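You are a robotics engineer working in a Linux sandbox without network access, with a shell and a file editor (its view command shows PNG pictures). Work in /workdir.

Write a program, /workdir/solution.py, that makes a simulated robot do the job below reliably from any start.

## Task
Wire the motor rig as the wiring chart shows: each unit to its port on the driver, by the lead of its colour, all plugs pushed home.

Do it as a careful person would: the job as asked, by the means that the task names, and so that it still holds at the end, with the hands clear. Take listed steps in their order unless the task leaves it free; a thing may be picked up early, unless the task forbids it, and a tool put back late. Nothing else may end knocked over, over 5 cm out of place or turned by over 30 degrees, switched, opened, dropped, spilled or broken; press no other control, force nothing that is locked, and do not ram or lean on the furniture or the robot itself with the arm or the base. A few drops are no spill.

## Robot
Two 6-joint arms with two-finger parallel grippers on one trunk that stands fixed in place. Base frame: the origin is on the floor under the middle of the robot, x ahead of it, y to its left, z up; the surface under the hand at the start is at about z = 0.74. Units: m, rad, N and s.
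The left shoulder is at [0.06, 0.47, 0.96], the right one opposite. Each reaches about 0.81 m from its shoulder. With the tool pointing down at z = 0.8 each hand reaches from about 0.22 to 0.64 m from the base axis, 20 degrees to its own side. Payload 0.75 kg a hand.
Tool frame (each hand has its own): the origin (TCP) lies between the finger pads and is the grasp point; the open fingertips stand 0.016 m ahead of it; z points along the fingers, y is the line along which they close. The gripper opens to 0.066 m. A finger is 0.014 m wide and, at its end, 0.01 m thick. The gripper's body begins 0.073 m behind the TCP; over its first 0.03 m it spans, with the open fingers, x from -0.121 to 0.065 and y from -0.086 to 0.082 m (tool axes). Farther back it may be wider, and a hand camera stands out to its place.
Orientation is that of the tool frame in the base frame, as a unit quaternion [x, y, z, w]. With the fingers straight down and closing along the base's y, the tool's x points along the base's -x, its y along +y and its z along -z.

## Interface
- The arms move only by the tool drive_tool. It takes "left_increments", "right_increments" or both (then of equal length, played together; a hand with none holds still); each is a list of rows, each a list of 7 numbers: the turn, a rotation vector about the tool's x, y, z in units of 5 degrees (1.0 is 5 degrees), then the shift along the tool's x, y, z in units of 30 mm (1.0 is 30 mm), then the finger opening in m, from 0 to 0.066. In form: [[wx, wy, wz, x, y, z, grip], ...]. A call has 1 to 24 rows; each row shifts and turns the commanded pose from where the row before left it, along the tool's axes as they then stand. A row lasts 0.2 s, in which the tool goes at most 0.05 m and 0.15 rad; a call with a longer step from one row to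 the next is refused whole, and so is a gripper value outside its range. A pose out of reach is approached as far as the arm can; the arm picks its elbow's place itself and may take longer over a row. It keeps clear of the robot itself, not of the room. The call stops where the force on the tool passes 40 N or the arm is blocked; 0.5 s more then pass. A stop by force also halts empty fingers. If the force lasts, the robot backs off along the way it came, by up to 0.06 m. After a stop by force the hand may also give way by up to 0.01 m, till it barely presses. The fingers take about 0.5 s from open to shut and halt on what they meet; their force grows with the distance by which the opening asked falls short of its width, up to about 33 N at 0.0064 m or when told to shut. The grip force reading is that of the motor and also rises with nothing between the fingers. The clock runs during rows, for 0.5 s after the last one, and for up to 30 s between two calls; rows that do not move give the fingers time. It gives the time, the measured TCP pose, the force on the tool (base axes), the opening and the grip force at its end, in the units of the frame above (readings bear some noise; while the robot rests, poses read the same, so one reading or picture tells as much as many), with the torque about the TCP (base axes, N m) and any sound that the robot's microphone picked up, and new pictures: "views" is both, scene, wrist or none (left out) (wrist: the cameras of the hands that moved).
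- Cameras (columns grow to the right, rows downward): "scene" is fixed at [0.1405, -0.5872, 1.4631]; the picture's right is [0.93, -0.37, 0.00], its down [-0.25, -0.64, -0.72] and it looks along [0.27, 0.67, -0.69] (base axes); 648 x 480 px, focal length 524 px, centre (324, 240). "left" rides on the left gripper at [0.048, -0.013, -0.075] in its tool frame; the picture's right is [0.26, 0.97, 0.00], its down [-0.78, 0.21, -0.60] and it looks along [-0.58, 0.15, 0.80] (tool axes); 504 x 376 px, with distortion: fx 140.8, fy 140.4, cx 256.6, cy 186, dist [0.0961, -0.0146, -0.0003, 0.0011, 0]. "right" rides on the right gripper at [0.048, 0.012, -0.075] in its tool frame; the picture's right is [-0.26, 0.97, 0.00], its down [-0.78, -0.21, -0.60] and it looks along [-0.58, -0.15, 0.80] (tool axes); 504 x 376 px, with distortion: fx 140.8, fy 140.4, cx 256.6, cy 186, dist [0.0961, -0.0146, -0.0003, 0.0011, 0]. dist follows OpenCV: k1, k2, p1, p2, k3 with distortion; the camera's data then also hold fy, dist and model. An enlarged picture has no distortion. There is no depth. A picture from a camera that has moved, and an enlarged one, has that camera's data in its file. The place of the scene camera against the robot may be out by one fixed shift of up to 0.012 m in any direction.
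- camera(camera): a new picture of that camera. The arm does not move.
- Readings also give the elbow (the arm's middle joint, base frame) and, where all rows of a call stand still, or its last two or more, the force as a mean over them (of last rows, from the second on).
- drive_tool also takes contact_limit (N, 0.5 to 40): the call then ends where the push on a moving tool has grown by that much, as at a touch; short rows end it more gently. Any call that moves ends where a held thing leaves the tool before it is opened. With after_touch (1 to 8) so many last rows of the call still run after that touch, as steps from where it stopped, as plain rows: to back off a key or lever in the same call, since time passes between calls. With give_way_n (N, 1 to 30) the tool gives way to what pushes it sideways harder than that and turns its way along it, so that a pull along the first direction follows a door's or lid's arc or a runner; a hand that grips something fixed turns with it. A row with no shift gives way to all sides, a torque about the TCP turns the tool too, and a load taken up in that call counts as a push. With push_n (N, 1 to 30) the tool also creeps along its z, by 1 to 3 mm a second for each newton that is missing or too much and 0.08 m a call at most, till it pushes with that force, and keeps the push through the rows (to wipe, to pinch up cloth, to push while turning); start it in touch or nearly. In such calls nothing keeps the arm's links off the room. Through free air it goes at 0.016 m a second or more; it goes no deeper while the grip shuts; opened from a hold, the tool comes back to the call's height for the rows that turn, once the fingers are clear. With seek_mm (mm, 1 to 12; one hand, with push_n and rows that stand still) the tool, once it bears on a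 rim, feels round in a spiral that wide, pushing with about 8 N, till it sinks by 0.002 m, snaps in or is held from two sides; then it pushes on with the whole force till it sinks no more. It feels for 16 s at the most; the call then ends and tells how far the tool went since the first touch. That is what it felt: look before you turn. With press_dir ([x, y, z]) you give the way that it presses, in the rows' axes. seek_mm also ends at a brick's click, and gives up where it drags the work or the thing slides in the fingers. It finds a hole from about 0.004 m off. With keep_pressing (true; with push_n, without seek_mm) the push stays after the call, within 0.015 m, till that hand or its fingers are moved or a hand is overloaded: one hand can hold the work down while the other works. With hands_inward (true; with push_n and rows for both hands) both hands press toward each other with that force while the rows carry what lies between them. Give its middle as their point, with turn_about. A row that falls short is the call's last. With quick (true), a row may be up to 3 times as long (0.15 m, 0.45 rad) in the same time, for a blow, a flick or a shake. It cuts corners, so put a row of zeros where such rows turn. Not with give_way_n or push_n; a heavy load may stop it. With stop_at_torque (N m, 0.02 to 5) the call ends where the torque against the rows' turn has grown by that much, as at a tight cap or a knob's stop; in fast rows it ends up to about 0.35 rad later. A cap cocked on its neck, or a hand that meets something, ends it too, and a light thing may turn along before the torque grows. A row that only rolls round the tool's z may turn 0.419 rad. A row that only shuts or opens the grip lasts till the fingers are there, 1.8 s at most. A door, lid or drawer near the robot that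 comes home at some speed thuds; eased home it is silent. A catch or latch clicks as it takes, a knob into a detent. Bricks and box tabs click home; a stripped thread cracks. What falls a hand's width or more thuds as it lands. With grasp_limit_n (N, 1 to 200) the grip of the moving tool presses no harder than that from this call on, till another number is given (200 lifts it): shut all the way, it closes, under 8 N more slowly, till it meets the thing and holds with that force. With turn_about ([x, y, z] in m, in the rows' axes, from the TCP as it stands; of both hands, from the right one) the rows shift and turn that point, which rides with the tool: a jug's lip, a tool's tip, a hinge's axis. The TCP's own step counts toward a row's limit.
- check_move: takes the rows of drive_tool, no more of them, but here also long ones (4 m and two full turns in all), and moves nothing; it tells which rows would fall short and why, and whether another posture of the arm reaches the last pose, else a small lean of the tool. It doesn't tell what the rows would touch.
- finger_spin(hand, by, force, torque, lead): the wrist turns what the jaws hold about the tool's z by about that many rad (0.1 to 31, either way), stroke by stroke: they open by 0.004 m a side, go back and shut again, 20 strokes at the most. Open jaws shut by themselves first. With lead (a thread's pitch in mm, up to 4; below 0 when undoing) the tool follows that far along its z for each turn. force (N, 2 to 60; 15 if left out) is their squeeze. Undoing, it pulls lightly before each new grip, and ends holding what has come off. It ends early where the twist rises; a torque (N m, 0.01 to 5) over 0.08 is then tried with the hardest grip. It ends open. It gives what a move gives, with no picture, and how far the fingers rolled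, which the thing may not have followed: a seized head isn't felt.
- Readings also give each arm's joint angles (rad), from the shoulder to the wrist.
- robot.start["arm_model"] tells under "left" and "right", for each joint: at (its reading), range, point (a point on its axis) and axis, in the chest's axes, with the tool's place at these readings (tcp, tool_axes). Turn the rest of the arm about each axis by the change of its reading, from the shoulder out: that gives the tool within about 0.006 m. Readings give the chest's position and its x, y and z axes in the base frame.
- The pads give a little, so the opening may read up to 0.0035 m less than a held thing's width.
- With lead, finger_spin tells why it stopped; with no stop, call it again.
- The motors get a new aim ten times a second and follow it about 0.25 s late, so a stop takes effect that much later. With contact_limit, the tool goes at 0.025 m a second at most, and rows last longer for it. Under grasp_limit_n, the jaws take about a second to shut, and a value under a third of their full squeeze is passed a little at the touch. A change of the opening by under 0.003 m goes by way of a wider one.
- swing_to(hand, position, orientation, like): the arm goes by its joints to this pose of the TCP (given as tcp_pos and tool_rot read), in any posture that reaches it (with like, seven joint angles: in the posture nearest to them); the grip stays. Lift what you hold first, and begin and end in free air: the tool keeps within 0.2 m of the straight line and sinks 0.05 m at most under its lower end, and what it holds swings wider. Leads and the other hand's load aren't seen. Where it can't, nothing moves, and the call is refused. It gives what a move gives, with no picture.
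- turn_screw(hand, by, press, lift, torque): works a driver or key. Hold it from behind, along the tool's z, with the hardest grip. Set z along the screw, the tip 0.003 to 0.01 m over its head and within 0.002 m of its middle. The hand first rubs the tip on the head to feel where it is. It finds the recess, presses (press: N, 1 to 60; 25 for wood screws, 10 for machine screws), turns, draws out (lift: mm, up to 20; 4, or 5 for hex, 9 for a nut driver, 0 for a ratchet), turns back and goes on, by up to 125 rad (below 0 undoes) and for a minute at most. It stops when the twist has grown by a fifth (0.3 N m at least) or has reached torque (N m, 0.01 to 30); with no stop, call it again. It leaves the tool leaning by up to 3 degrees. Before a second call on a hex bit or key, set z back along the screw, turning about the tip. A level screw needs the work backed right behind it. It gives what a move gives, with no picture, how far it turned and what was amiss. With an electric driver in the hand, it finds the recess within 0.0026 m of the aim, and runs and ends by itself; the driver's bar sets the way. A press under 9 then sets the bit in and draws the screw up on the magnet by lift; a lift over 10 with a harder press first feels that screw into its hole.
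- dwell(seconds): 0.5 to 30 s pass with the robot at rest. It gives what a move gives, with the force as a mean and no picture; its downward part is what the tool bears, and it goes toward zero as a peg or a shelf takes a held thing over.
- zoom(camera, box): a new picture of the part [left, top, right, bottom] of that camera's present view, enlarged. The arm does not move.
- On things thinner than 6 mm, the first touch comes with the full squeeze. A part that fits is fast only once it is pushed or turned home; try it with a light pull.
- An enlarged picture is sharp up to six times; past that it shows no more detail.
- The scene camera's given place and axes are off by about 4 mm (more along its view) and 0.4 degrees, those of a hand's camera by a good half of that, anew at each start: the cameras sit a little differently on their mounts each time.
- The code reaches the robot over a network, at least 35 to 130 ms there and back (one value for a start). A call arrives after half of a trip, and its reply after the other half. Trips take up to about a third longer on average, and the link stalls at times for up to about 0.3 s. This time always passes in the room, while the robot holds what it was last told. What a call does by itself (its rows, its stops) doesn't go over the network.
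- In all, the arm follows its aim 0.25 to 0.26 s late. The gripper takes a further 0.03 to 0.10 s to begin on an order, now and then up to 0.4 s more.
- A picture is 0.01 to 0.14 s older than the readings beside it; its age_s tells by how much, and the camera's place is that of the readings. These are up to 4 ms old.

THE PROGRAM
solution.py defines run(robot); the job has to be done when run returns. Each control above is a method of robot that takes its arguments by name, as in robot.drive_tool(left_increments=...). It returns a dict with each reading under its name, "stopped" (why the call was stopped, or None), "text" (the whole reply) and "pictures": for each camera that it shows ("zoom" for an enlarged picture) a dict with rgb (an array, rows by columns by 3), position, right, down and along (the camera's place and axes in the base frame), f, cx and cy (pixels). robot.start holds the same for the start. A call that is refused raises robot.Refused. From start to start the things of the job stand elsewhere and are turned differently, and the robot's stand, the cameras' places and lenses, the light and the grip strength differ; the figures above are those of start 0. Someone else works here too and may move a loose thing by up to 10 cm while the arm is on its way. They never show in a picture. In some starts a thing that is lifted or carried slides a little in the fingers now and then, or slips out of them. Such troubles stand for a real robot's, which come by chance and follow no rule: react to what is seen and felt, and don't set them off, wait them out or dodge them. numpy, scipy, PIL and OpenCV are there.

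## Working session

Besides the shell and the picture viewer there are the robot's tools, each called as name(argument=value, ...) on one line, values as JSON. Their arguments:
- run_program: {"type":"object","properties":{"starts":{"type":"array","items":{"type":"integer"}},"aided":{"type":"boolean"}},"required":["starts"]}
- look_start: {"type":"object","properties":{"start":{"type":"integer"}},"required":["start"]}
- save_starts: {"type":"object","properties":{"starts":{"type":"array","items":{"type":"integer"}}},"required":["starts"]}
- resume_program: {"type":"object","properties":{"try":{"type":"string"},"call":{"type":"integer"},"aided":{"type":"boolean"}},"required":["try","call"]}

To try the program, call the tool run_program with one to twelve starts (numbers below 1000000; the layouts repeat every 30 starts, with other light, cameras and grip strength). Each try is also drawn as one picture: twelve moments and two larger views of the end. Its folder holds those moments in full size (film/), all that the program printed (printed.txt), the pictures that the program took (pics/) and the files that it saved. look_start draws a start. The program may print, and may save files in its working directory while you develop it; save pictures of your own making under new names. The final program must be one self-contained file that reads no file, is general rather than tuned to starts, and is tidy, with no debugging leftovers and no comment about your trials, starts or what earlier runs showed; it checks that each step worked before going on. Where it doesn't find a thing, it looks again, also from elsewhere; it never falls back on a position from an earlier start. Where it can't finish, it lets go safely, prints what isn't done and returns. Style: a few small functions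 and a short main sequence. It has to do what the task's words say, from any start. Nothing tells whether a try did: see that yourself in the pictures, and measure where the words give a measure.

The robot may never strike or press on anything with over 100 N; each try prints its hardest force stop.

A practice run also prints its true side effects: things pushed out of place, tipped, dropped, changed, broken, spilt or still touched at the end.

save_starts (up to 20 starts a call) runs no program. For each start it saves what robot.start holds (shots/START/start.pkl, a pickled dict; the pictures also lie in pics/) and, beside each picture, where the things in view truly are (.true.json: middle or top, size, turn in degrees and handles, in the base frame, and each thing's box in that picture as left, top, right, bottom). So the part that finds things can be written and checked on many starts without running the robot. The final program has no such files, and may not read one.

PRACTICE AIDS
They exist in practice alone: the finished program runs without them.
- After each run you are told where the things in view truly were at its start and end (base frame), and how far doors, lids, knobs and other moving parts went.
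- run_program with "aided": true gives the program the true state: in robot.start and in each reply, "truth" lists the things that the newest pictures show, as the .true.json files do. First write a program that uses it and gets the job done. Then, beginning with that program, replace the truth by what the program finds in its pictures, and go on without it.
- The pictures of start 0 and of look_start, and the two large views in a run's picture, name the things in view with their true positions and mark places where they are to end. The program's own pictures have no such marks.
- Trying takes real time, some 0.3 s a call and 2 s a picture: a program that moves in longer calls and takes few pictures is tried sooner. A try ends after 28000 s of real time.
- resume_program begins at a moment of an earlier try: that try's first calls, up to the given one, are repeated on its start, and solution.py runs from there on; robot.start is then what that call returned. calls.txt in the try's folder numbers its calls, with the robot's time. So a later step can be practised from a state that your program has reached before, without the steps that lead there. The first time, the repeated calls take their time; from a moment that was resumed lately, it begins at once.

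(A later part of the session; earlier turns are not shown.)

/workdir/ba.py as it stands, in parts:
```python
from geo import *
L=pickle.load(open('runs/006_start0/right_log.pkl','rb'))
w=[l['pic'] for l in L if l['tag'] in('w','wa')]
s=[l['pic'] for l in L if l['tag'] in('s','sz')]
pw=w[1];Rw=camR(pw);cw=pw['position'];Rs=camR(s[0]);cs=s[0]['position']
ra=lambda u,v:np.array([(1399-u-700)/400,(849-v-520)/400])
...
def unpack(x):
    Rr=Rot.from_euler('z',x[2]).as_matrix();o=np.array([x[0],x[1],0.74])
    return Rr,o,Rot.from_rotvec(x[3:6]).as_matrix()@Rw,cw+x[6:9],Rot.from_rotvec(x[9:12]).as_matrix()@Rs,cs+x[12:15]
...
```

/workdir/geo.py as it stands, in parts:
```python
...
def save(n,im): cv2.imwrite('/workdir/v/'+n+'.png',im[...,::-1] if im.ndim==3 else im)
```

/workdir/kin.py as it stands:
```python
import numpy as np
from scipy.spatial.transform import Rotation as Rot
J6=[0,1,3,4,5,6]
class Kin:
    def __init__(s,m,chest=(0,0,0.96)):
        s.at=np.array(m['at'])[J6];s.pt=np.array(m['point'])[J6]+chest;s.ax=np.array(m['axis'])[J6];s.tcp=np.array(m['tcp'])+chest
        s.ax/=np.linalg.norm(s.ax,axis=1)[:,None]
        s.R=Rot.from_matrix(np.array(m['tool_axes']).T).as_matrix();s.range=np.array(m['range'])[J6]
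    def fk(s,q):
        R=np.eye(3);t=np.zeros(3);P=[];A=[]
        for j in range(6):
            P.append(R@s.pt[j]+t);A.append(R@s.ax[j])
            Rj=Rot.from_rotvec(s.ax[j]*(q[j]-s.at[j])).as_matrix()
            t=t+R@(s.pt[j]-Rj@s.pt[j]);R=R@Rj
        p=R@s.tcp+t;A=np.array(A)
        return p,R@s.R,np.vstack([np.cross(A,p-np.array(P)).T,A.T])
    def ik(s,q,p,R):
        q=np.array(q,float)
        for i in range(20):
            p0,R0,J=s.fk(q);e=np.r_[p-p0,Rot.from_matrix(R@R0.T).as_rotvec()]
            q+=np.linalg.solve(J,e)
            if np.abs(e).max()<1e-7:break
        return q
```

```bash
cd /workdir && cat > vis.py <<'E'
import numpy as np, cv2
from functools import lru_cache
from scipy.optimize import least_squares
from scipy.spatial.transform import Rotation

SOCKET_Z, PLATE_Z, TOP_Z, LABEL_Z = 0.044, 0.012, 0.072, 0.0625
# name: (socket's y, label's y, label's width, label's height)
FACE = {"BATTERY": (0.31, 0.3090, 0.0496, 0.0082), "BASE": (0.24, 0.2392, 0.0420, 0.0110),
        "ELBOW": (0.17, 0.1692, 0.0494, 0.0100), "1": (0.10, 0.1000, 0.0040, 0.0130),
        "2": (0.06, 0.06, 0.0090, 0.0130), "3": (0.02, 0.02, 0.0090, 0.0130),
        "4": (-0.02, -0.02, 0.0096, 0.0130), "5": (-0.06, -0.06, 0.0090, 0.0130),
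        "6": (-0.10, -0.10, 0.0090, 0.0130), "WRIST": (-0.17, -0.17, 0.0496, 0.0106),
        "GRIP": (-0.24, -0.24, 0.0420, 0.0116), "LAMP": (-0.31, -0.31, 0.0420, 0.0102)}
X, Y, Z = np.eye(3)

def pose(R=np.eye(3), p=(0, 0, 0)):
    T = np.eye(4); T[:3, :3], T[:3, 3] = R, p
    return T
def turn(v): return Rotation.from_rotvec(v).as_matrix()
def nudge(T, d):
    return pose(turn(d[3:]) @ T[:3, :3], T[:3, 3] + d[:3])
def offset(A, B):
    return np.r_[B[:3, 3] - A[:3, 3], Rotation.from_matrix(B[:3, :3] @ A[:3, :3].T).as_rotvec()]
inv = np.linalg.inv

class View:
    def __init__(self, pic):
        self.rgb, self.f, self.centre = pic["rgb"], pic["f"], np.array([pic["cx"], pic["cy"]]) - 0.5
        self.read = pose(Rotation.from_matrix(np.c_[pic["right"], pic["down"], pic["along"]]).as_matrix(), pic["position"])
        self.T = self.read
    def project(self, P):
        Q = (P - self.T[:3, 3]) @ self.T[:3, :3]
        return Q[..., :2] / np.maximum(Q[..., 2:], 1e-4) * self.f + self.centre
    def sample(self, P, image=None):
        uv = np.clip(self.project(P), -9, 9999).astype(np.float32)
        return cv2.remap(self.rgb if image is None else image, uv, None, cv2.INTER_LINEAR)
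    def sees(self, P, margin=4):
        uv = self.project(P)
        return np.all((uv > margin) & (uv < np.array(self.rgb.shape[1::-1]) - margin), axis=-1)

def grid(centre, right, down, nx, ny):
    return centre + np.arange(-nx, nx + 1)[:, None] * right + np.arange(-ny, ny + 1)[:, None, None] * down

@lru_cache(None)
def lettering(text, w, h, pad):
    im = np.zeros((200, 160 * len(text)), np.uint8)
    cv2.putText(im, text, (20, 160), cv2.FONT_HERSHEY_SIMPLEX, 5, 255, 22)
    x, y, a, b = cv2.boundingRect(im)
    n = [2 * round(s / 2 + pad) + 1 for s in (w, h)]
    M = np.array([[4 * w / a, 0, 2 * n[0] - 0.5 - 4 * w / a * (x + a / 2 - 0.5)], [0, 4 * h / b, 2 * n[1] - 0.5 - 4 * h / b * (y + b / 2 - 0.5)]])
    return cv2.resize(cv2.warpAffine(im, M, (4 * n[0], 4 * n[1])), n, interpolation=cv2.INTER_AREA).astype(np.float32)

def peak(score):
    j, i = np.unravel_index(np.argmax(score), score.shape)
    def sub(line, k):
        if not 0 < k < len(line) - 1: return 0.0
        a, b, c = line[k - 1:k + 2]
        return 0.5 * (a - c) / min(a - 2 * b + c, -1e-9)
    return score[j, i], i + sub(score[j], i) - score.shape[1] // 2, j + sub(score[:, i], j) - score.shape[0] // 2

PX = 0.0004
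def face_marks():
    r = np.hypot(*np.mgrid[-15:16, -15:16]) * PX
    ring = np.exp(-((r - 0.0037) / 0.0004) ** 2).astype(np.float32)
    edge = np.repeat(np.sign(np.arange(-6, 7, dtype=np.float32))[:, None], 31, 1)
    for name, (y, label_y, w, h) in FACE.items():
        yield "socket", np.array([0, y, SOCKET_Z]), ring - (0.45 * (r < 0.0034) if len(name) > 1 else 0)
        yield "label", np.array([0, label_y, LABEL_Z]), lettering(name, w / PX, h / PX, 5)
        for dy in (-0.011, 0.011):
            yield "edge", np.array([0, y + dy, PLATE_Z]), edge

def match_marks(view, reach):
    red = np.log(view.rgb[..., 0].astype(np.float32) + 8)
    n = int(reach / PX)
    for kind, P, mark in face_marks():
        h, w = np.array(mark.shape) // 2
        ray = P - view.T[:3, 3]
        grain = ray @ ray / abs(ray[0]) / view.f * (ray @ view.T[:3, 2] / np.linalg.norm(ray)) ** 1.5 if ray @ view.T[:3, 2] > 0 else 1
        if grain > (0.0011 if kind == "socket" else 0.0025) or not view.sees(grid(P, w * PX * Y, h * PX * Z, 1, 1)).all():
            continue
        patch = cv2.GaussianBlur(view.sample(grid(P, -PX * Y, -PX * Z, w + n, h + n), red), (0, 0), 0.8)
        mark = cv2.GaussianBlur(np.float32(mark), (0, 0), np.hypot(0.8, 0.6 * grain / PX))
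        score = np.nan_to_num(cv2.matchTemplate(patch, mark, cv2.TM_CCOEFF_NORMED))
        yield kind, P, grain, score

LIMIT = {"socket": 0.55, "label": 0.6, "edge": 0.85}
def locate(view, spread=(0.006, 0.03), reaches=(0.012, 0.005, 0.002), dbg=None):
    prior = view.T
    step = np.zeros(6)
    for reach in reaches:
        marks = list(match_marks(view, reach))
        if not marks: return []
        total = sum(np.maximum(s - 0.4, 0) * (0.3 if k == "edge" else 1) for k, _, _, s in [(k, P, g, cv2.dilate(s, np.ones((7, 7)))) for k, P, g, s in marks])
        _, i0, j0 = peak(cv2.GaussianBlur(total, (0, 0), 2))
        n = total.shape[0] // 2
        far = np.hypot(*(np.mgrid[-n:n + 1, -n:n + 1] - np.array([j0, i0])[:, None, None])) * PX
        found = []
        for kind, P, grain, score in marks:
            if kind == "edge": score = score[:, n:n + 1] - 10 * far[:, n:n + 1].clip(None, 0) ; score = score - 15 * np.abs(np.arange(-n, n + 1) - j0)[:, None] * PX
            else: score = score - 15 * np.maximum(far - 0.002, 0)
            s, i, j = peak(score)
            if s > LIMIT[kind] and max(abs(i), abs(j)) < n - 0.5:
                sigma = 0.3 * grain + (0.0001 if kind == "socket" else 0.0003)
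                found.append((kind, P, (P - i * PX * Y - j * PX * Z - view.T[:3, 3]) @ view.T[:3, :3], [(kind != "edge") / sigma, 1 / sigma], s))
        if not found: return []
        Ps, rays, weights = (np.array([f[k] for f in found]) for k in (1, 2, 3))
        def misses(d):
            T = nudge(prior, d)
            D = rays @ T[:3, :3].T
            return (T[:3, 3] - D * T[0, 3] / D[:, :1] - Ps)[:, 1:] * weights
        soft = max(1.5, reach / 0.002)
        fit = least_squares(lambda d: np.r_[misses(d).ravel(), d / np.repeat(spread, 3)], step, loss="cauchy", f_scale=soft, x_scale=np.repeat(spread, 3))
        step = fit.x
        view.T = nudge(prior, step)
    m = misses(step)
    view.cov = np.linalg.inv(fit.jac.T @ fit.jac + np.diag(1e-2 / np.repeat(spread, 3) ** 2))
    if dbg is not None: dbg += [(f[0], f[1], f[4], e / np.maximum(w, 1)) for f, e, w in zip(found, m, weights)]
    return [(f[0], f[1]) for f, e in zip(found, m) if np.abs(e).max() < 3]

def find_driver(view):
    """First fix: the word on the driver's top."""
    grey = view.rgb[..., 1].astype(np.float32)
    word = cv2.GaussianBlur(lettering("DRIVER", 111, 21, 6), (0, 0), 1.5)
    eye, best = view.T[:3, 3], (0,)
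    for yaw in np.radians(np.arange(-14, 15, 2)):
        R = turn(yaw * Z)
        for scale in np.arange(0.8, 1.25, 0.04):
            P = grid(eye + scale * ([0.03, 0.04, TOP_Z] - eye), -0.001 * R[:, 1], -0.001 * R[:, 0], 250, 120)
            s, i, j = peak(cv2.matchTemplate(cv2.GaussianBlur(view.sample(P, grey), (0, 0), 1), word, cv2.TM_CCOEFF_NORMED))
            if s > best[0]:
                best = s, pose(R, P[120, 250] - R @ [0.001 * j + 0.029, 0.001 * i + 0.041, TOP_Z])
    return best
E
cat > t_loc.py <<'E'
from geo import *
from vis import *
import time,sys
L=pickle.load(open('runs/006_start0/right_log.pkl','rb'))
rig=pose(p=[0.5196,0.0198,0.74])
L=pickle.load(open('runs/007_start0/right_log.pkl','rb'))
E=None;ims=[]
# error seen in the earlier fit, carried on the camera's side
v=View(L[0]['pic'])
import ba
Rr,o,R1,c1,R2,c2=ba.unpack(ba.x)
E=inv(pose(ba.Rw,ba.cw))@pose(R1,c1)
for k,l in enumerate(L):
    if l['tag']!='rand':continue
    v=View(l['pic']);v.T=inv(rig)@v.read@E;T0=v.T
    d=[];t=time.time();g=locate(v,dbg=d)
    cnt={k:sum(x[0]==k for x in g) for k in LIMIT}
    e=offset(v.read,rig@v.T)
    print(k,list(cnt.values()),len(d),np.round(1000*e[:3],1),np.round(np.degrees(e[3:]),2),'sd',np.round(1000*np.sqrt(np.diag(v.cov))[:3],1),np.round(np.degrees(np.sqrt(np.diag(v.cov))[3:]),2),round(time.time()-t,2))
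    if k%4==0:
        yc=v.T[1,3]
        im=v.sample(grid(np.array([0,yc,0.04]),-PX*Y,-PX*Z,380,105));im=np.clip(im*1.6,0,255).astype(np.uint8)
        for kind,P,s,r in d:
            u,w=int(380+(yc-P[1])/PX),int(105+(0.04-P[2])/PX)
            cv2.circle(im,(u,w),2,(0,255,0),-1);cv2.putText(im,f'{s:.2f}',(u+8,w-4),0,0.35,(0,255,255))
        ims.append(im)
save('a',np.vstack([np.hstack(ims[i:i+2]) for i in range(0,10,2)]))
E
python3 t_loc.py
```

```text
4 [1, 1, 12] 14 [-10.3   5.6   0.5] [ 0.44 -1.25  2.9 ] sd [3.2 3.3 2.9] [0.68 1.37 1.18] 0.32
5 [4, 2, 13] 19 [-9.1  6.1  1.1] [ 0.35 -0.89  2.68] sd [0.6 0.9 1.2] [0.15 0.47 0.22] 0.18
6 [1, 0, 12] 13 [-8.2  5.5  0.5] [ 0.32 -1.03  2.74] sd [4.  3.7 2.9] [0.72 1.3  1.1 ] 0.12
7 [2, 1, 10] 13 [-11.    6.4  -0.4] [ 0.28 -1.53  2.65] sd [1.6 2.3 2.3] [0.39 0.9  0.77] 0.14
8 [5, 2, 13] 20 [-8.8  5.7  1.3] [ 0.39 -1.    2.8 ] sd [0.6 0.7 1.2] [0.13 0.48 0.17] 0.14
9 [3, 1, 12] 16 [-9.3  5.7  1.7] [ 0.32 -0.84  2.81] sd [0.7 1.  1.7] [0.15 0.67 0.24] 0.15
10 [4, 0, 13] 17 [-9.2  5.9  0.7] [ 0.38 -1.26  2.75] sd [0.7 1.  1.4] [0.15 0.55 0.23] 0.15
11 [2, 1, 10] 13 [-9.6  5.8  0.4] [ 0.36 -1.46  2.64] sd [1.8 2.2 2. ] [0.41 0.85 0.73] 0.15
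12 [4, 1, 13] 18 [-8.6  6.1  1.5] [ 0.36 -0.99  2.61] sd [0.8 1.1 1.4] [0.17 0.52 0.25] 0.13
13 [0, 1, 9] 10 [-10.7   6.5   2.4] [ 0.28 -0.77  2.58] sd [2.8 3.5 3.3] [0.65 1.38 1.25] 0.13
14 [1, 1, 8] 10 [-10.    5.4   0.7] [ 0.5  -1.19  2.93] sd [3.2 3.4 3. ] [0.68 1.36 1.21] 0.14
15 [3, 0, 13] 16 [-9.4  5.8  0.3] [ 0.37 -1.36  2.68] sd [0.8 1.1 1.6] [0.16 0.62 0.26] 0.14
16 [3, 0, 13] 16 [-8.6  5.2  1.2] [ 0.44 -1.13  2.62] sd [1.  1.3 1.5] [0.2  0.6  0.31] 0.14
17 [3, 1, 12] 16 [-9.1  4.8  1.2] [ 0.57 -1.21  2.92] sd [0.8 0.8 1.4] [0.16 0.59 0.24] 0.11
18 [4, 0, 11] 15 [-9.   5.8  0.3] [ 0.42 -1.06  2.98] sd [0.9 0.9 1.4] [0.15 0.56 0.22] 0.11
19 [0, 0, 9] 9 [-7.   6.4  6.6] [ 0.1  -2.05  2.66] sd [5.7 6.  4.9] [0.97 1.54 1.47] 0.11
20 [5, 0, 12] 17 [-9.5  6.2  0.3] [ 0.41 -0.86  3.03] sd [0.7 0.7 1.4] [0.11 0.53 0.16] 0.13
21 [2, 0, 10] 12 [-9.7  6.3 -0.5] [ 0.34 -1.26  2.92] sd [1.  2.3 1.7] [0.34 0.7  0.6 ] 0.11
22 [0, 0, 11] 11 [-7.1  6.4  6.4] [ 0.14 -2.07  2.72] sd [5.8 6.  5.2] [0.96 1.48 1.48] 0.11
23 [4, 0, 11] 15 [-8.3  5.6  0.6] [ 0.42 -1.11  2.98] sd [0.8 0.9 1.3] [0.15 0.52 0.21] 0.12
24 [5, 3, 11] 19 [-8.5  5.7  1.6] [ 0.45 -0.54  3.05] sd [0.7 0.7 1.2] [0.13 0.47 0.17] 0.16
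25 [3, 0, 10] 13 [-9.6  6.3 -0.7] [ 0.29 -1.08  3.  ] sd [0.9 0.8 1.5] [0.15 0.66 0.23] 0.14
26 [3, 0, 10] 13 [-9.4  5.8  0.1] [ 0.43 -1.04  3.06] sd [0.7 1.3 1.4] [0.23 0.59 0.36] 0.15
27 [5, 0, 10] 15 [-8.8  5.8 -0.2] [ 0.42 -1.3   3.  ] sd [0.6 0.6 1.2] [0.11 0.52 0.15] 0.11
28 [0, 0, 10] 10 [-6.9  6.7  6.6] [ 0.13 -2.07  2.64] sd [5.8 6.  5. ] [0.91 1.52 1.49] 0.11
29 [1, 0, 5] 6 [-8.3  7.1 -0.3] [ 0.34 -0.6   2.69] sd [2.8 3.6 3.6] [0.54 1.5  1.29] 0.1
30 [3, 0, 9] 12 [-8.8  6.   0.4] [ 0.37 -0.98  2.97] sd [0.9 1.1 1.4] [0.19 0.58 0.27] 0.11
31 [5, 3, 11] 19 [-8.6  5.6  1.6] [ 0.43 -0.53  3.08] sd [0.7 0.9 1.1] [0.17 0.43 0.21] 0.12
32 [1, 0, 6] 7 [-12.3   6.   -3.9] [-0.43  0.15  2.83] sd [4.6 3.9 4.4] [0.65 2.01 1.23] 0.08
33 [1, 0, 6] 7 [-11.9   7.   -2.7] [-0.25 -0.01  2.85] sd [4.4 3.8 3.7] [0.7  1.76 1.2 ] 0.08
34 [0, 0, 5] 5 [-9.6  6.2  1.6] [-0.57 -1.24  2.8 ] sd [5.6 6.  4.2] [0.82 1.38 1.59] 0.07
35 [0, 0, 6] 6 [-8.8  6.4  3.2] [-0.26 -1.42  2.78] sd [5.6 6.  4.4] [0.83 1.33 1.56] 0.08
36 [2, 0, 6] 8 [-13.    5.7  -3.6] [-0.28 -0.2   2.99] sd [3.4 2.3 2.4] [0.53 1.11 0.89] 0.08
37 [1, 0, 6] 7 [-12.    6.9  -3.6] [-0.24 -0.02  2.86] sd [4.2 3.7 3.9] [0.66 1.85 1.23] 0.08
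38 [3, 0, 6] 9 [-13.1   6.2  -3.3] [-0.23 -0.32  2.99] sd [1.1 1.6 1.8] [0.26 0.73 0.47] 0.08
39 [0, 0, 6] 6 [-9.1  6.5  2.5] [-0.32 -1.29  2.72] sd [5.7 6.  4.2] [0.75 1.32 1.6 ] 0.07
40 [3, 0, 6] 9 [-13.1   6.   -3.7] [-0.13 -0.58  3.08] sd [0.9 1.5 1.9] [0.24 0.75 0.46] 0.08
41 [2, 0, 6] 8 [-13.4   5.8  -4.2] [-0.22 -0.56  2.98] sd [2.5 2.3 2.3] [0.48 1.07 0.91] 0.1
42 [2, 0, 6] 8 [-13.6   5.6  -4.8] [-0.36 -0.46  2.91] sd [2.6 2.3 2.6] [0.44 1.17 0.91] 0.09
43 [1, 0, 6] 7 [-11.3   7.2  -4. ] [-0.24  0.15  2.8 ] sd [4.2 3.8 4.5] [0.59 1.85 1.2 ] 0.1
44 [2, 0, 6] 8 [-13.6   5.6  -3.7] [-0.31 -0.3   3.01] sd [2.9 2.3 2.4] [0.5  1.12 0.91] 0.1
45 [1, 0, 6] 7 [-11.4   7.   -2.9] [-0.15  0.08  2.86] sd [4.4 3.9 4.4] [0.62 1.79 1.19] 0.12
```

View /workdir/v/a.png

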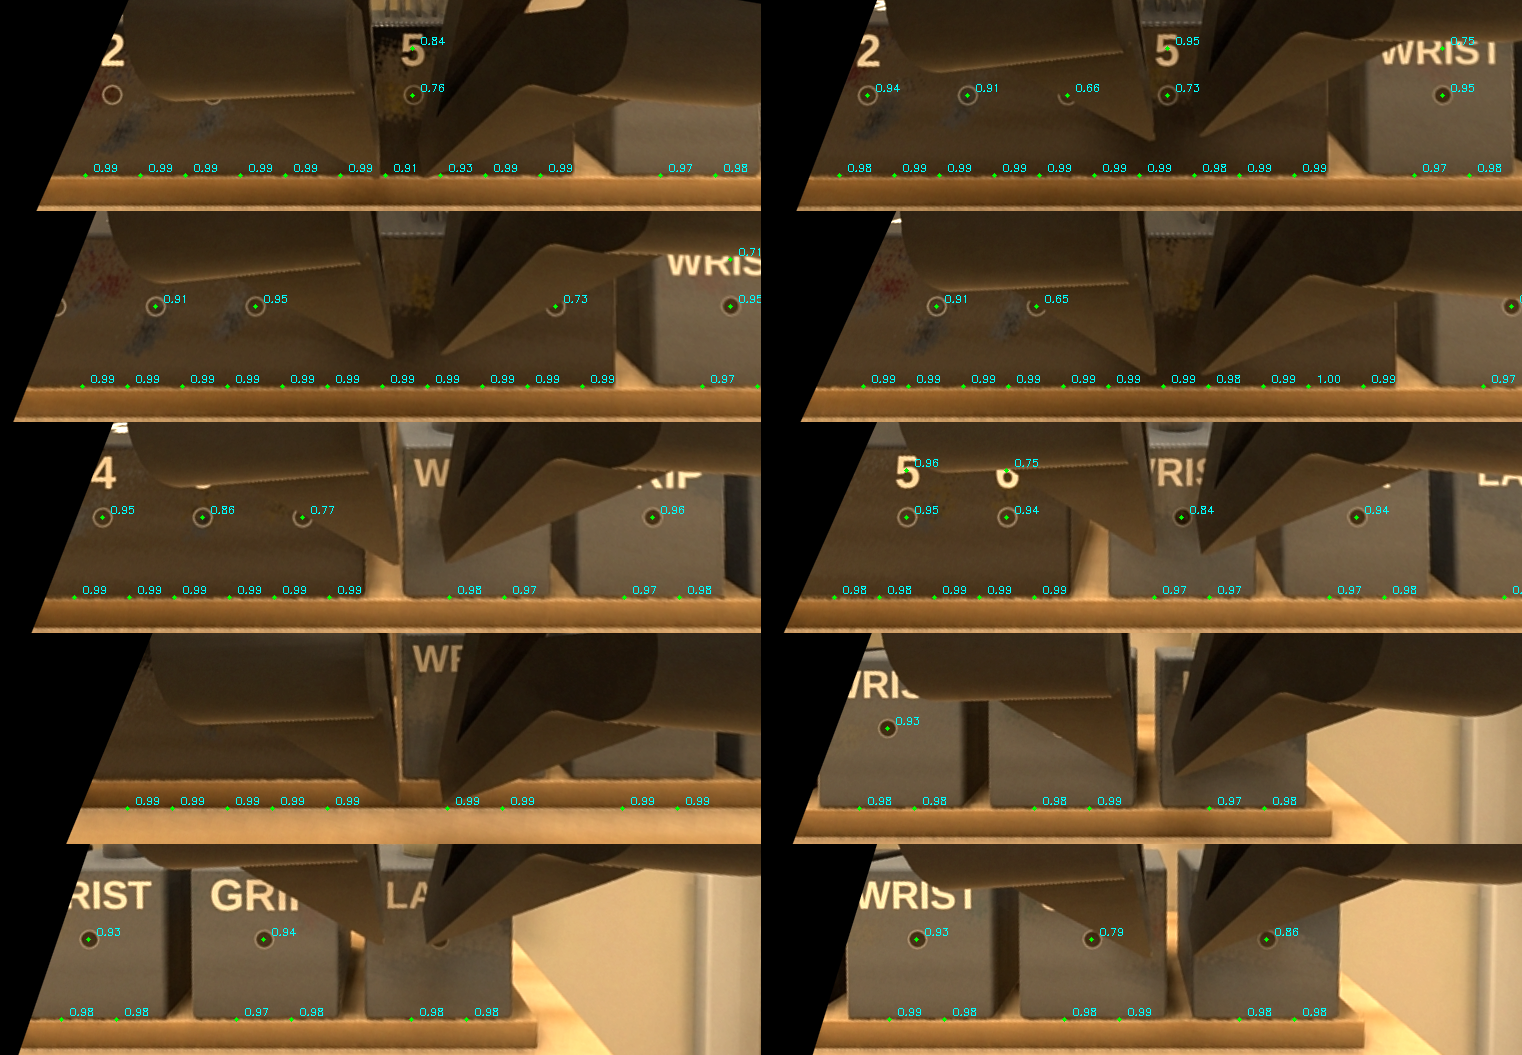

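```bash
cd /workdir && python3 - <<'E'
import re
s=open('vis.py').read()
s=s.replace('''    red = np.log(view.rgb[..., 0].astype(np.float32) + 8)
''','''    red, _, blue = cv2.split(np.log(view.rgb.astype(np.float32) + 8))
    brown = red - blue
''').replace('w + n, h + n), red), (0, 0), 0.8)','w + n, h + n), brown if kind == "edge" else red), (0, 0), 0.8)')
open('vis.py','w').write(s)
E
cat > t_err.py <<'E'
from geo import *
from vis import *
from kin import *
import dev
def collect(run):
    out={};rig=None
    for h in('right','left'):
        L=pickle.load(open(f'{run}/{h}_log.pkl','rb'))
        v=View(L[1]['pic']);v.T=inv(pose(p=[0.5,-0.04,0.74]))@v.read
        s,D=find_driver(v);v.T=inv(D)@v.T
        g=locate(v,(0.02,0.1),(0.012,0.012,0.005,0.002))
        print(h,'driver',round(s,2),[sum(x[0]==k for x in g) for k in LIMIT],v.T[:3,3])
        if rig is None: rig=pose(p=[0.52,round(v.read[1,3]-v.T[1,3],3),0.74])
        E=inv(v.read)@rig@v.T;obs=[]
        for l in L:
            if l['tag']!='rand':continue
            v=View(l['pic']);v.T=inv(rig)@v.read@E;d=[]
            g=locate(v,dbg=d,reaches=(0.016,0.005,0.002))
            if sum(x[0]=='socket' for x in g)>=2:
                E=inv(v.read)@rig@v.T
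                rays=np.array([((P+np.r_[0,e])-v.T[:3,3])@v.T[:3,:3] for k,P,s,e in d if s>0.75])
                obs.append((v.read,np.array(l['r'][h+'_joint angles'])[J6],[x[0] for x in d if x[2]>0.75],np.array([x[1] for x in d if x[2]>0.75]),rays,l['r']))
        out[h]=obs
    return rig,out
for st in (0,1):
    rig,out=collect(f'runs/007_start{st}');am=pickle.load(open(f'runs/007_start{st}/rec.pkl','rb'))[1]
    pickle.dump((rig,out,am),open(f'obs{st}.pkl','wb'))
    for h in out:
        K=Kin(am[h]);obs=out[h]
        Js=[K.fk(o[1]) for o in obs]
        for model in('tool','world','tool+rigxy','joints','joints+tool'):
            def cam(x,o,J):
                T=o[0]
                if 'joints' in model:
                    d=J[2]@x[6:12];R=turn(d[3:]);T=pose(R,J[0]-R@J[0]+d[:3])@T
                if 'tool' in model: T=T@nudge(np.eye(4),x[:6])
                if model=='world': T=nudge(np.eye(4),x[:6])@T
                T=inv(rig)@T
                if model not in('tool','world'): T=nudge(T,np.r_[x[12:14],0,0,0,0])
                return T
            def res(x,full=False):
                r=[]
                for o,J in zip(obs,Js):
                    T=cam(x,o,J);D=o[4]@T[:3,:3].T;m=(T[:3,3]-D*T[0,3]/D[:,:1]-o[3])[:,1:]*1000
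                    m[:,0]*=np.array([k!='edge' for k in o[2]]);r.append(m)
                return r if full else np.r_[np.vstack(r).ravel(),x*20]
            S=least_squares(res,np.zeros(14),loss='soft_l1');r=res(S.x,True)
            so=np.vstack([m[[k=='socket' for k in o[2]]] for m,o in zip(r,obs)])
            print(st,h,len(obs),model,'socket rms',np.round(so.std(0),2),'tool',np.round(1000*S.x[:3],1),np.round(np.degrees(S.x[3:6]),1),'j',np.round(np.degrees(S.x[6:12]),1),np.round(1000*S.x[12:],1))
E
python3 t_err.py
```

```text
right driver 1.0 [0, 0, 0] [-0.0954  0.0292  0.2268]
left driver 1.0 [0, 0, 1] [-0.1835  0.1921  0.2218]Traceback (most recent call last):
  File "/workdir/t_err.py", line 47, in <module>
    S=least_squares(res,np.zeros(14),loss='soft_l1');r=res(S.x,True)
    return func(*args, **kwargs)
    vector_fun = VectorFunction(
        fun_wrapped,
    ...<6 lines>...
        workers=workers
    )
    self._update_fun()
    ~~~~~~~~~~~~~~~~^^
    self.f = self.fun_wrapped(xp_copy(self.x))
             ~~~~~~~~~~~~~~~~^^^^^^^^^^^^^^^^^
    return np.atleast_1d(self.fun(x))
                         ~~~~~~~~^^^
    return self.f(x, *self.args, **self.kwargs)
           ~~~~~~^^^^^^^^^^^^^^^^^^^^^^^^^^^^^^
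  File "/workdir/t_err.py", line 46, in res
    return r if full else np.r_[np.vstack(r).ravel(),x*20]
                                ~~~~~~~~~^^^
    return _nx.concatenate(arrs, 0, dtype=dtype, casting=casting)
           ~~~~~~~~~~~~~~~^^^^^^^^^^^^^^^^^^^^^^^^^^^^^^^^^^^^^^^
ValueError: need at least one array to concatenate
```

```bash
cd /workdir && python3 - <<'E'
s=open('vis.py').read()
s=s.replace('''def peak(score):''','''def likeness(patch, mark, floor):
    """Normalised correlation that gives nothing for a patch flatter than floor."""
    mark = np.float32(mark - mark.mean())
    patch = patch - patch.mean()
    mean = lambda a: cv2.matchTemplate(a, np.ones_like(mark), cv2.TM_CCORR) / mark.size
    var = np.maximum(mean(patch * patch) - mean(patch) ** 2, 0)
    return cv2.matchTemplate(patch, mark, cv2.TM_CCORR) / (mark.size * mark.std() * np.sqrt(var + floor ** 2))

def peak(score):''')
s=s.replace('np.nan_to_num(cv2.matchTemplate(patch, mark, cv2.TM_CCOEFF_NORMED))','likeness(patch, mark, 0.02 if kind == "socket" else 0.05)')
s=s.replace('peak(cv2.matchTemplate(cv2.GaussianBlur(view.sample(P, grey), (0, 0), 1), word, cv2.TM_CCOEFF_NORMED))','peak(likeness(cv2.GaussianBlur(view.sample(P, grey), (0, 0), 1), word, 8))')
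open('vis.py','w').write(s)
E
python3 t_err.py 2>&1 | tail -32
```

```text
right driver 0.93 [4, 9, 7] [-0.2957 -0.0613  0.2576]
left driver 0.9 [4, 9, 12] [-0.2806  0.0341  0.2407]
0 right 25 tool socket rms [1.32 2.54] tool [-4.5  3.5 -8.4] [ 1.7  3.4 -0.9] j [0. 0. 0. 0. 0. 0.] [0. 0.]
0 right 25 world socket rms [2.27 3.76] tool [175.7  14.4 -94.3] [  1.3 -12.7   1.6] j [0. 0. 0. 0. 0. 0.] [0. 0.]
0 right 25 tool+rigxy socket rms [1.45 1.09] tool [-30.2  -4.1 -41.4] [ 1.7  3.3 -0.6] j [ 0. -0. -0. -0.  0.  0.] [38.4 18.8]
0 right 25 joints socket rms [0.23 0.44] tool [0. 0. 0.] [0. 0. 0.] j [ 0.4  0.2 -0.3 -1.2 -2.1 -0.9] [-9.1 -7.5]
0 right 25 joints+tool socket rms [0.22 0.34] tool [-2.8  4.7  1. ] [ 1.3 -0.3 -0.4] j [ 0.3  0.4 -0.6 -1.3 -2.1 -0.8] [-11.   -3.6]
0 left 25 tool socket rms [2.53 1.34] tool [1.9 4.5 2.8] [ 5.1  1.  -3.5] j [0. 0. 0. 0. 0. 0.] [0. 0.]
0 left 25 world socket rms [2.54 4.85] tool [ 56.  -49.5 -36. ] [-2.5 -3.8  1.8] j [0. 0. 0. 0. 0. 0.] [0. 0.]
0 left 25 tool+rigxy socket rms [2.6  0.58] tool [  8.1  -1.2 -13. ] [ 4.7  2.1 -3.5] j [-0.  0. -0.  0.  0.  0.] [19.7 -6.8]
0 left 25 joints socket rms [0.38 0.32] tool [0. 0. 0.] [0. 0. 0.] j [-0.7 -0.3  1.2  2.8 -1.3  2.6] [ 5.6 -6.1]
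0 left 25 joints+tool socket rms [0.27 0.29] tool [2.2 1.2 2.8] [ 1.3  0.8 -1. ] j [-0.9 -0.3  0.7  2.5 -1.2  0.9] [ 0.4 -8.8]
right driver 0.94 [3, 7, 9] [-0.2806 -0.0175  0.2589]
left driver 0.94 [3, 7, 9] [-0.2761  0.0772  0.2513]
1 right 32 tool socket rms [1.59 1.23] tool [7.6 0.3 3.4] [-0.7 -3.4  1.1] j [0. 0. 0. 0. 0. 0.] [0. 0.]
1 right 32 world socket rms [3.5  2.86] tool [ 62.9   5.1 -34.3] [ 0.1 -4.3 -0.9] j [0. 0. 0. 0. 0. 0.] [0. 0.]
1 right 32 tool+rigxy socket rms [1.71 0.52] tool [ 8.1  1.5 11.2] [-1.3 -2.6  1.4] j [ 0.  0.  0.  0. -0. -0.] [-9.9 -1.1]
1 right 32 joints socket rms [0.64 0.62] tool [0. 0. 0.] [0. 0. 0.] j [ 0.4 -0.2  0.4 -1.   0.9  3.5] [4.2 0.6]
1 right 32 joints+tool socket rms [0.4  0.68] tool [ 5.4 -4.9  4.6] [-0.3 -1.3  1. ] j [ 0.4 -0.6  0.3 -1.1  0.6  1.8] [-1.  -5.3]
1 left 28 tool socket rms [0.6  1.32] tool [-0.7 -0.1  4.4] [-0.1  2.1 -0.1] j [0. 0. 0. 0. 0. 0.] [0. 0.]
1 left 28 world socket rms [1.28 1.38] tool [-14.3   5.5   9.8] [0.6 1.3 0.9] j [0. 0. 0. 0. 0. 0.] [0. 0.]
1 left 28 tool+rigxy socket rms [0.71 0.57] tool [-6.8  4.3 19. ] [-0.   1.8 -0. ] j [-0.  0. -0. -0. -0.  0.] [-16.8   3.8]
1 left 28 joints socket rms [0.36 0.42] tool [0. 0. 0.] [0. 0. 0.] j [-0.2  0.   0.2  0.   1.   1. ] [ 3.1 -1.7]
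1 left 28 joints+tool socket rms [0.32 0.39] tool [-2.2  1.3  3.2] [ 0.8  0.9 -0.5] j [-0.3  0.1 -0.1 -0.1  0.9 -0.1] [-1.8 -0.5]
```

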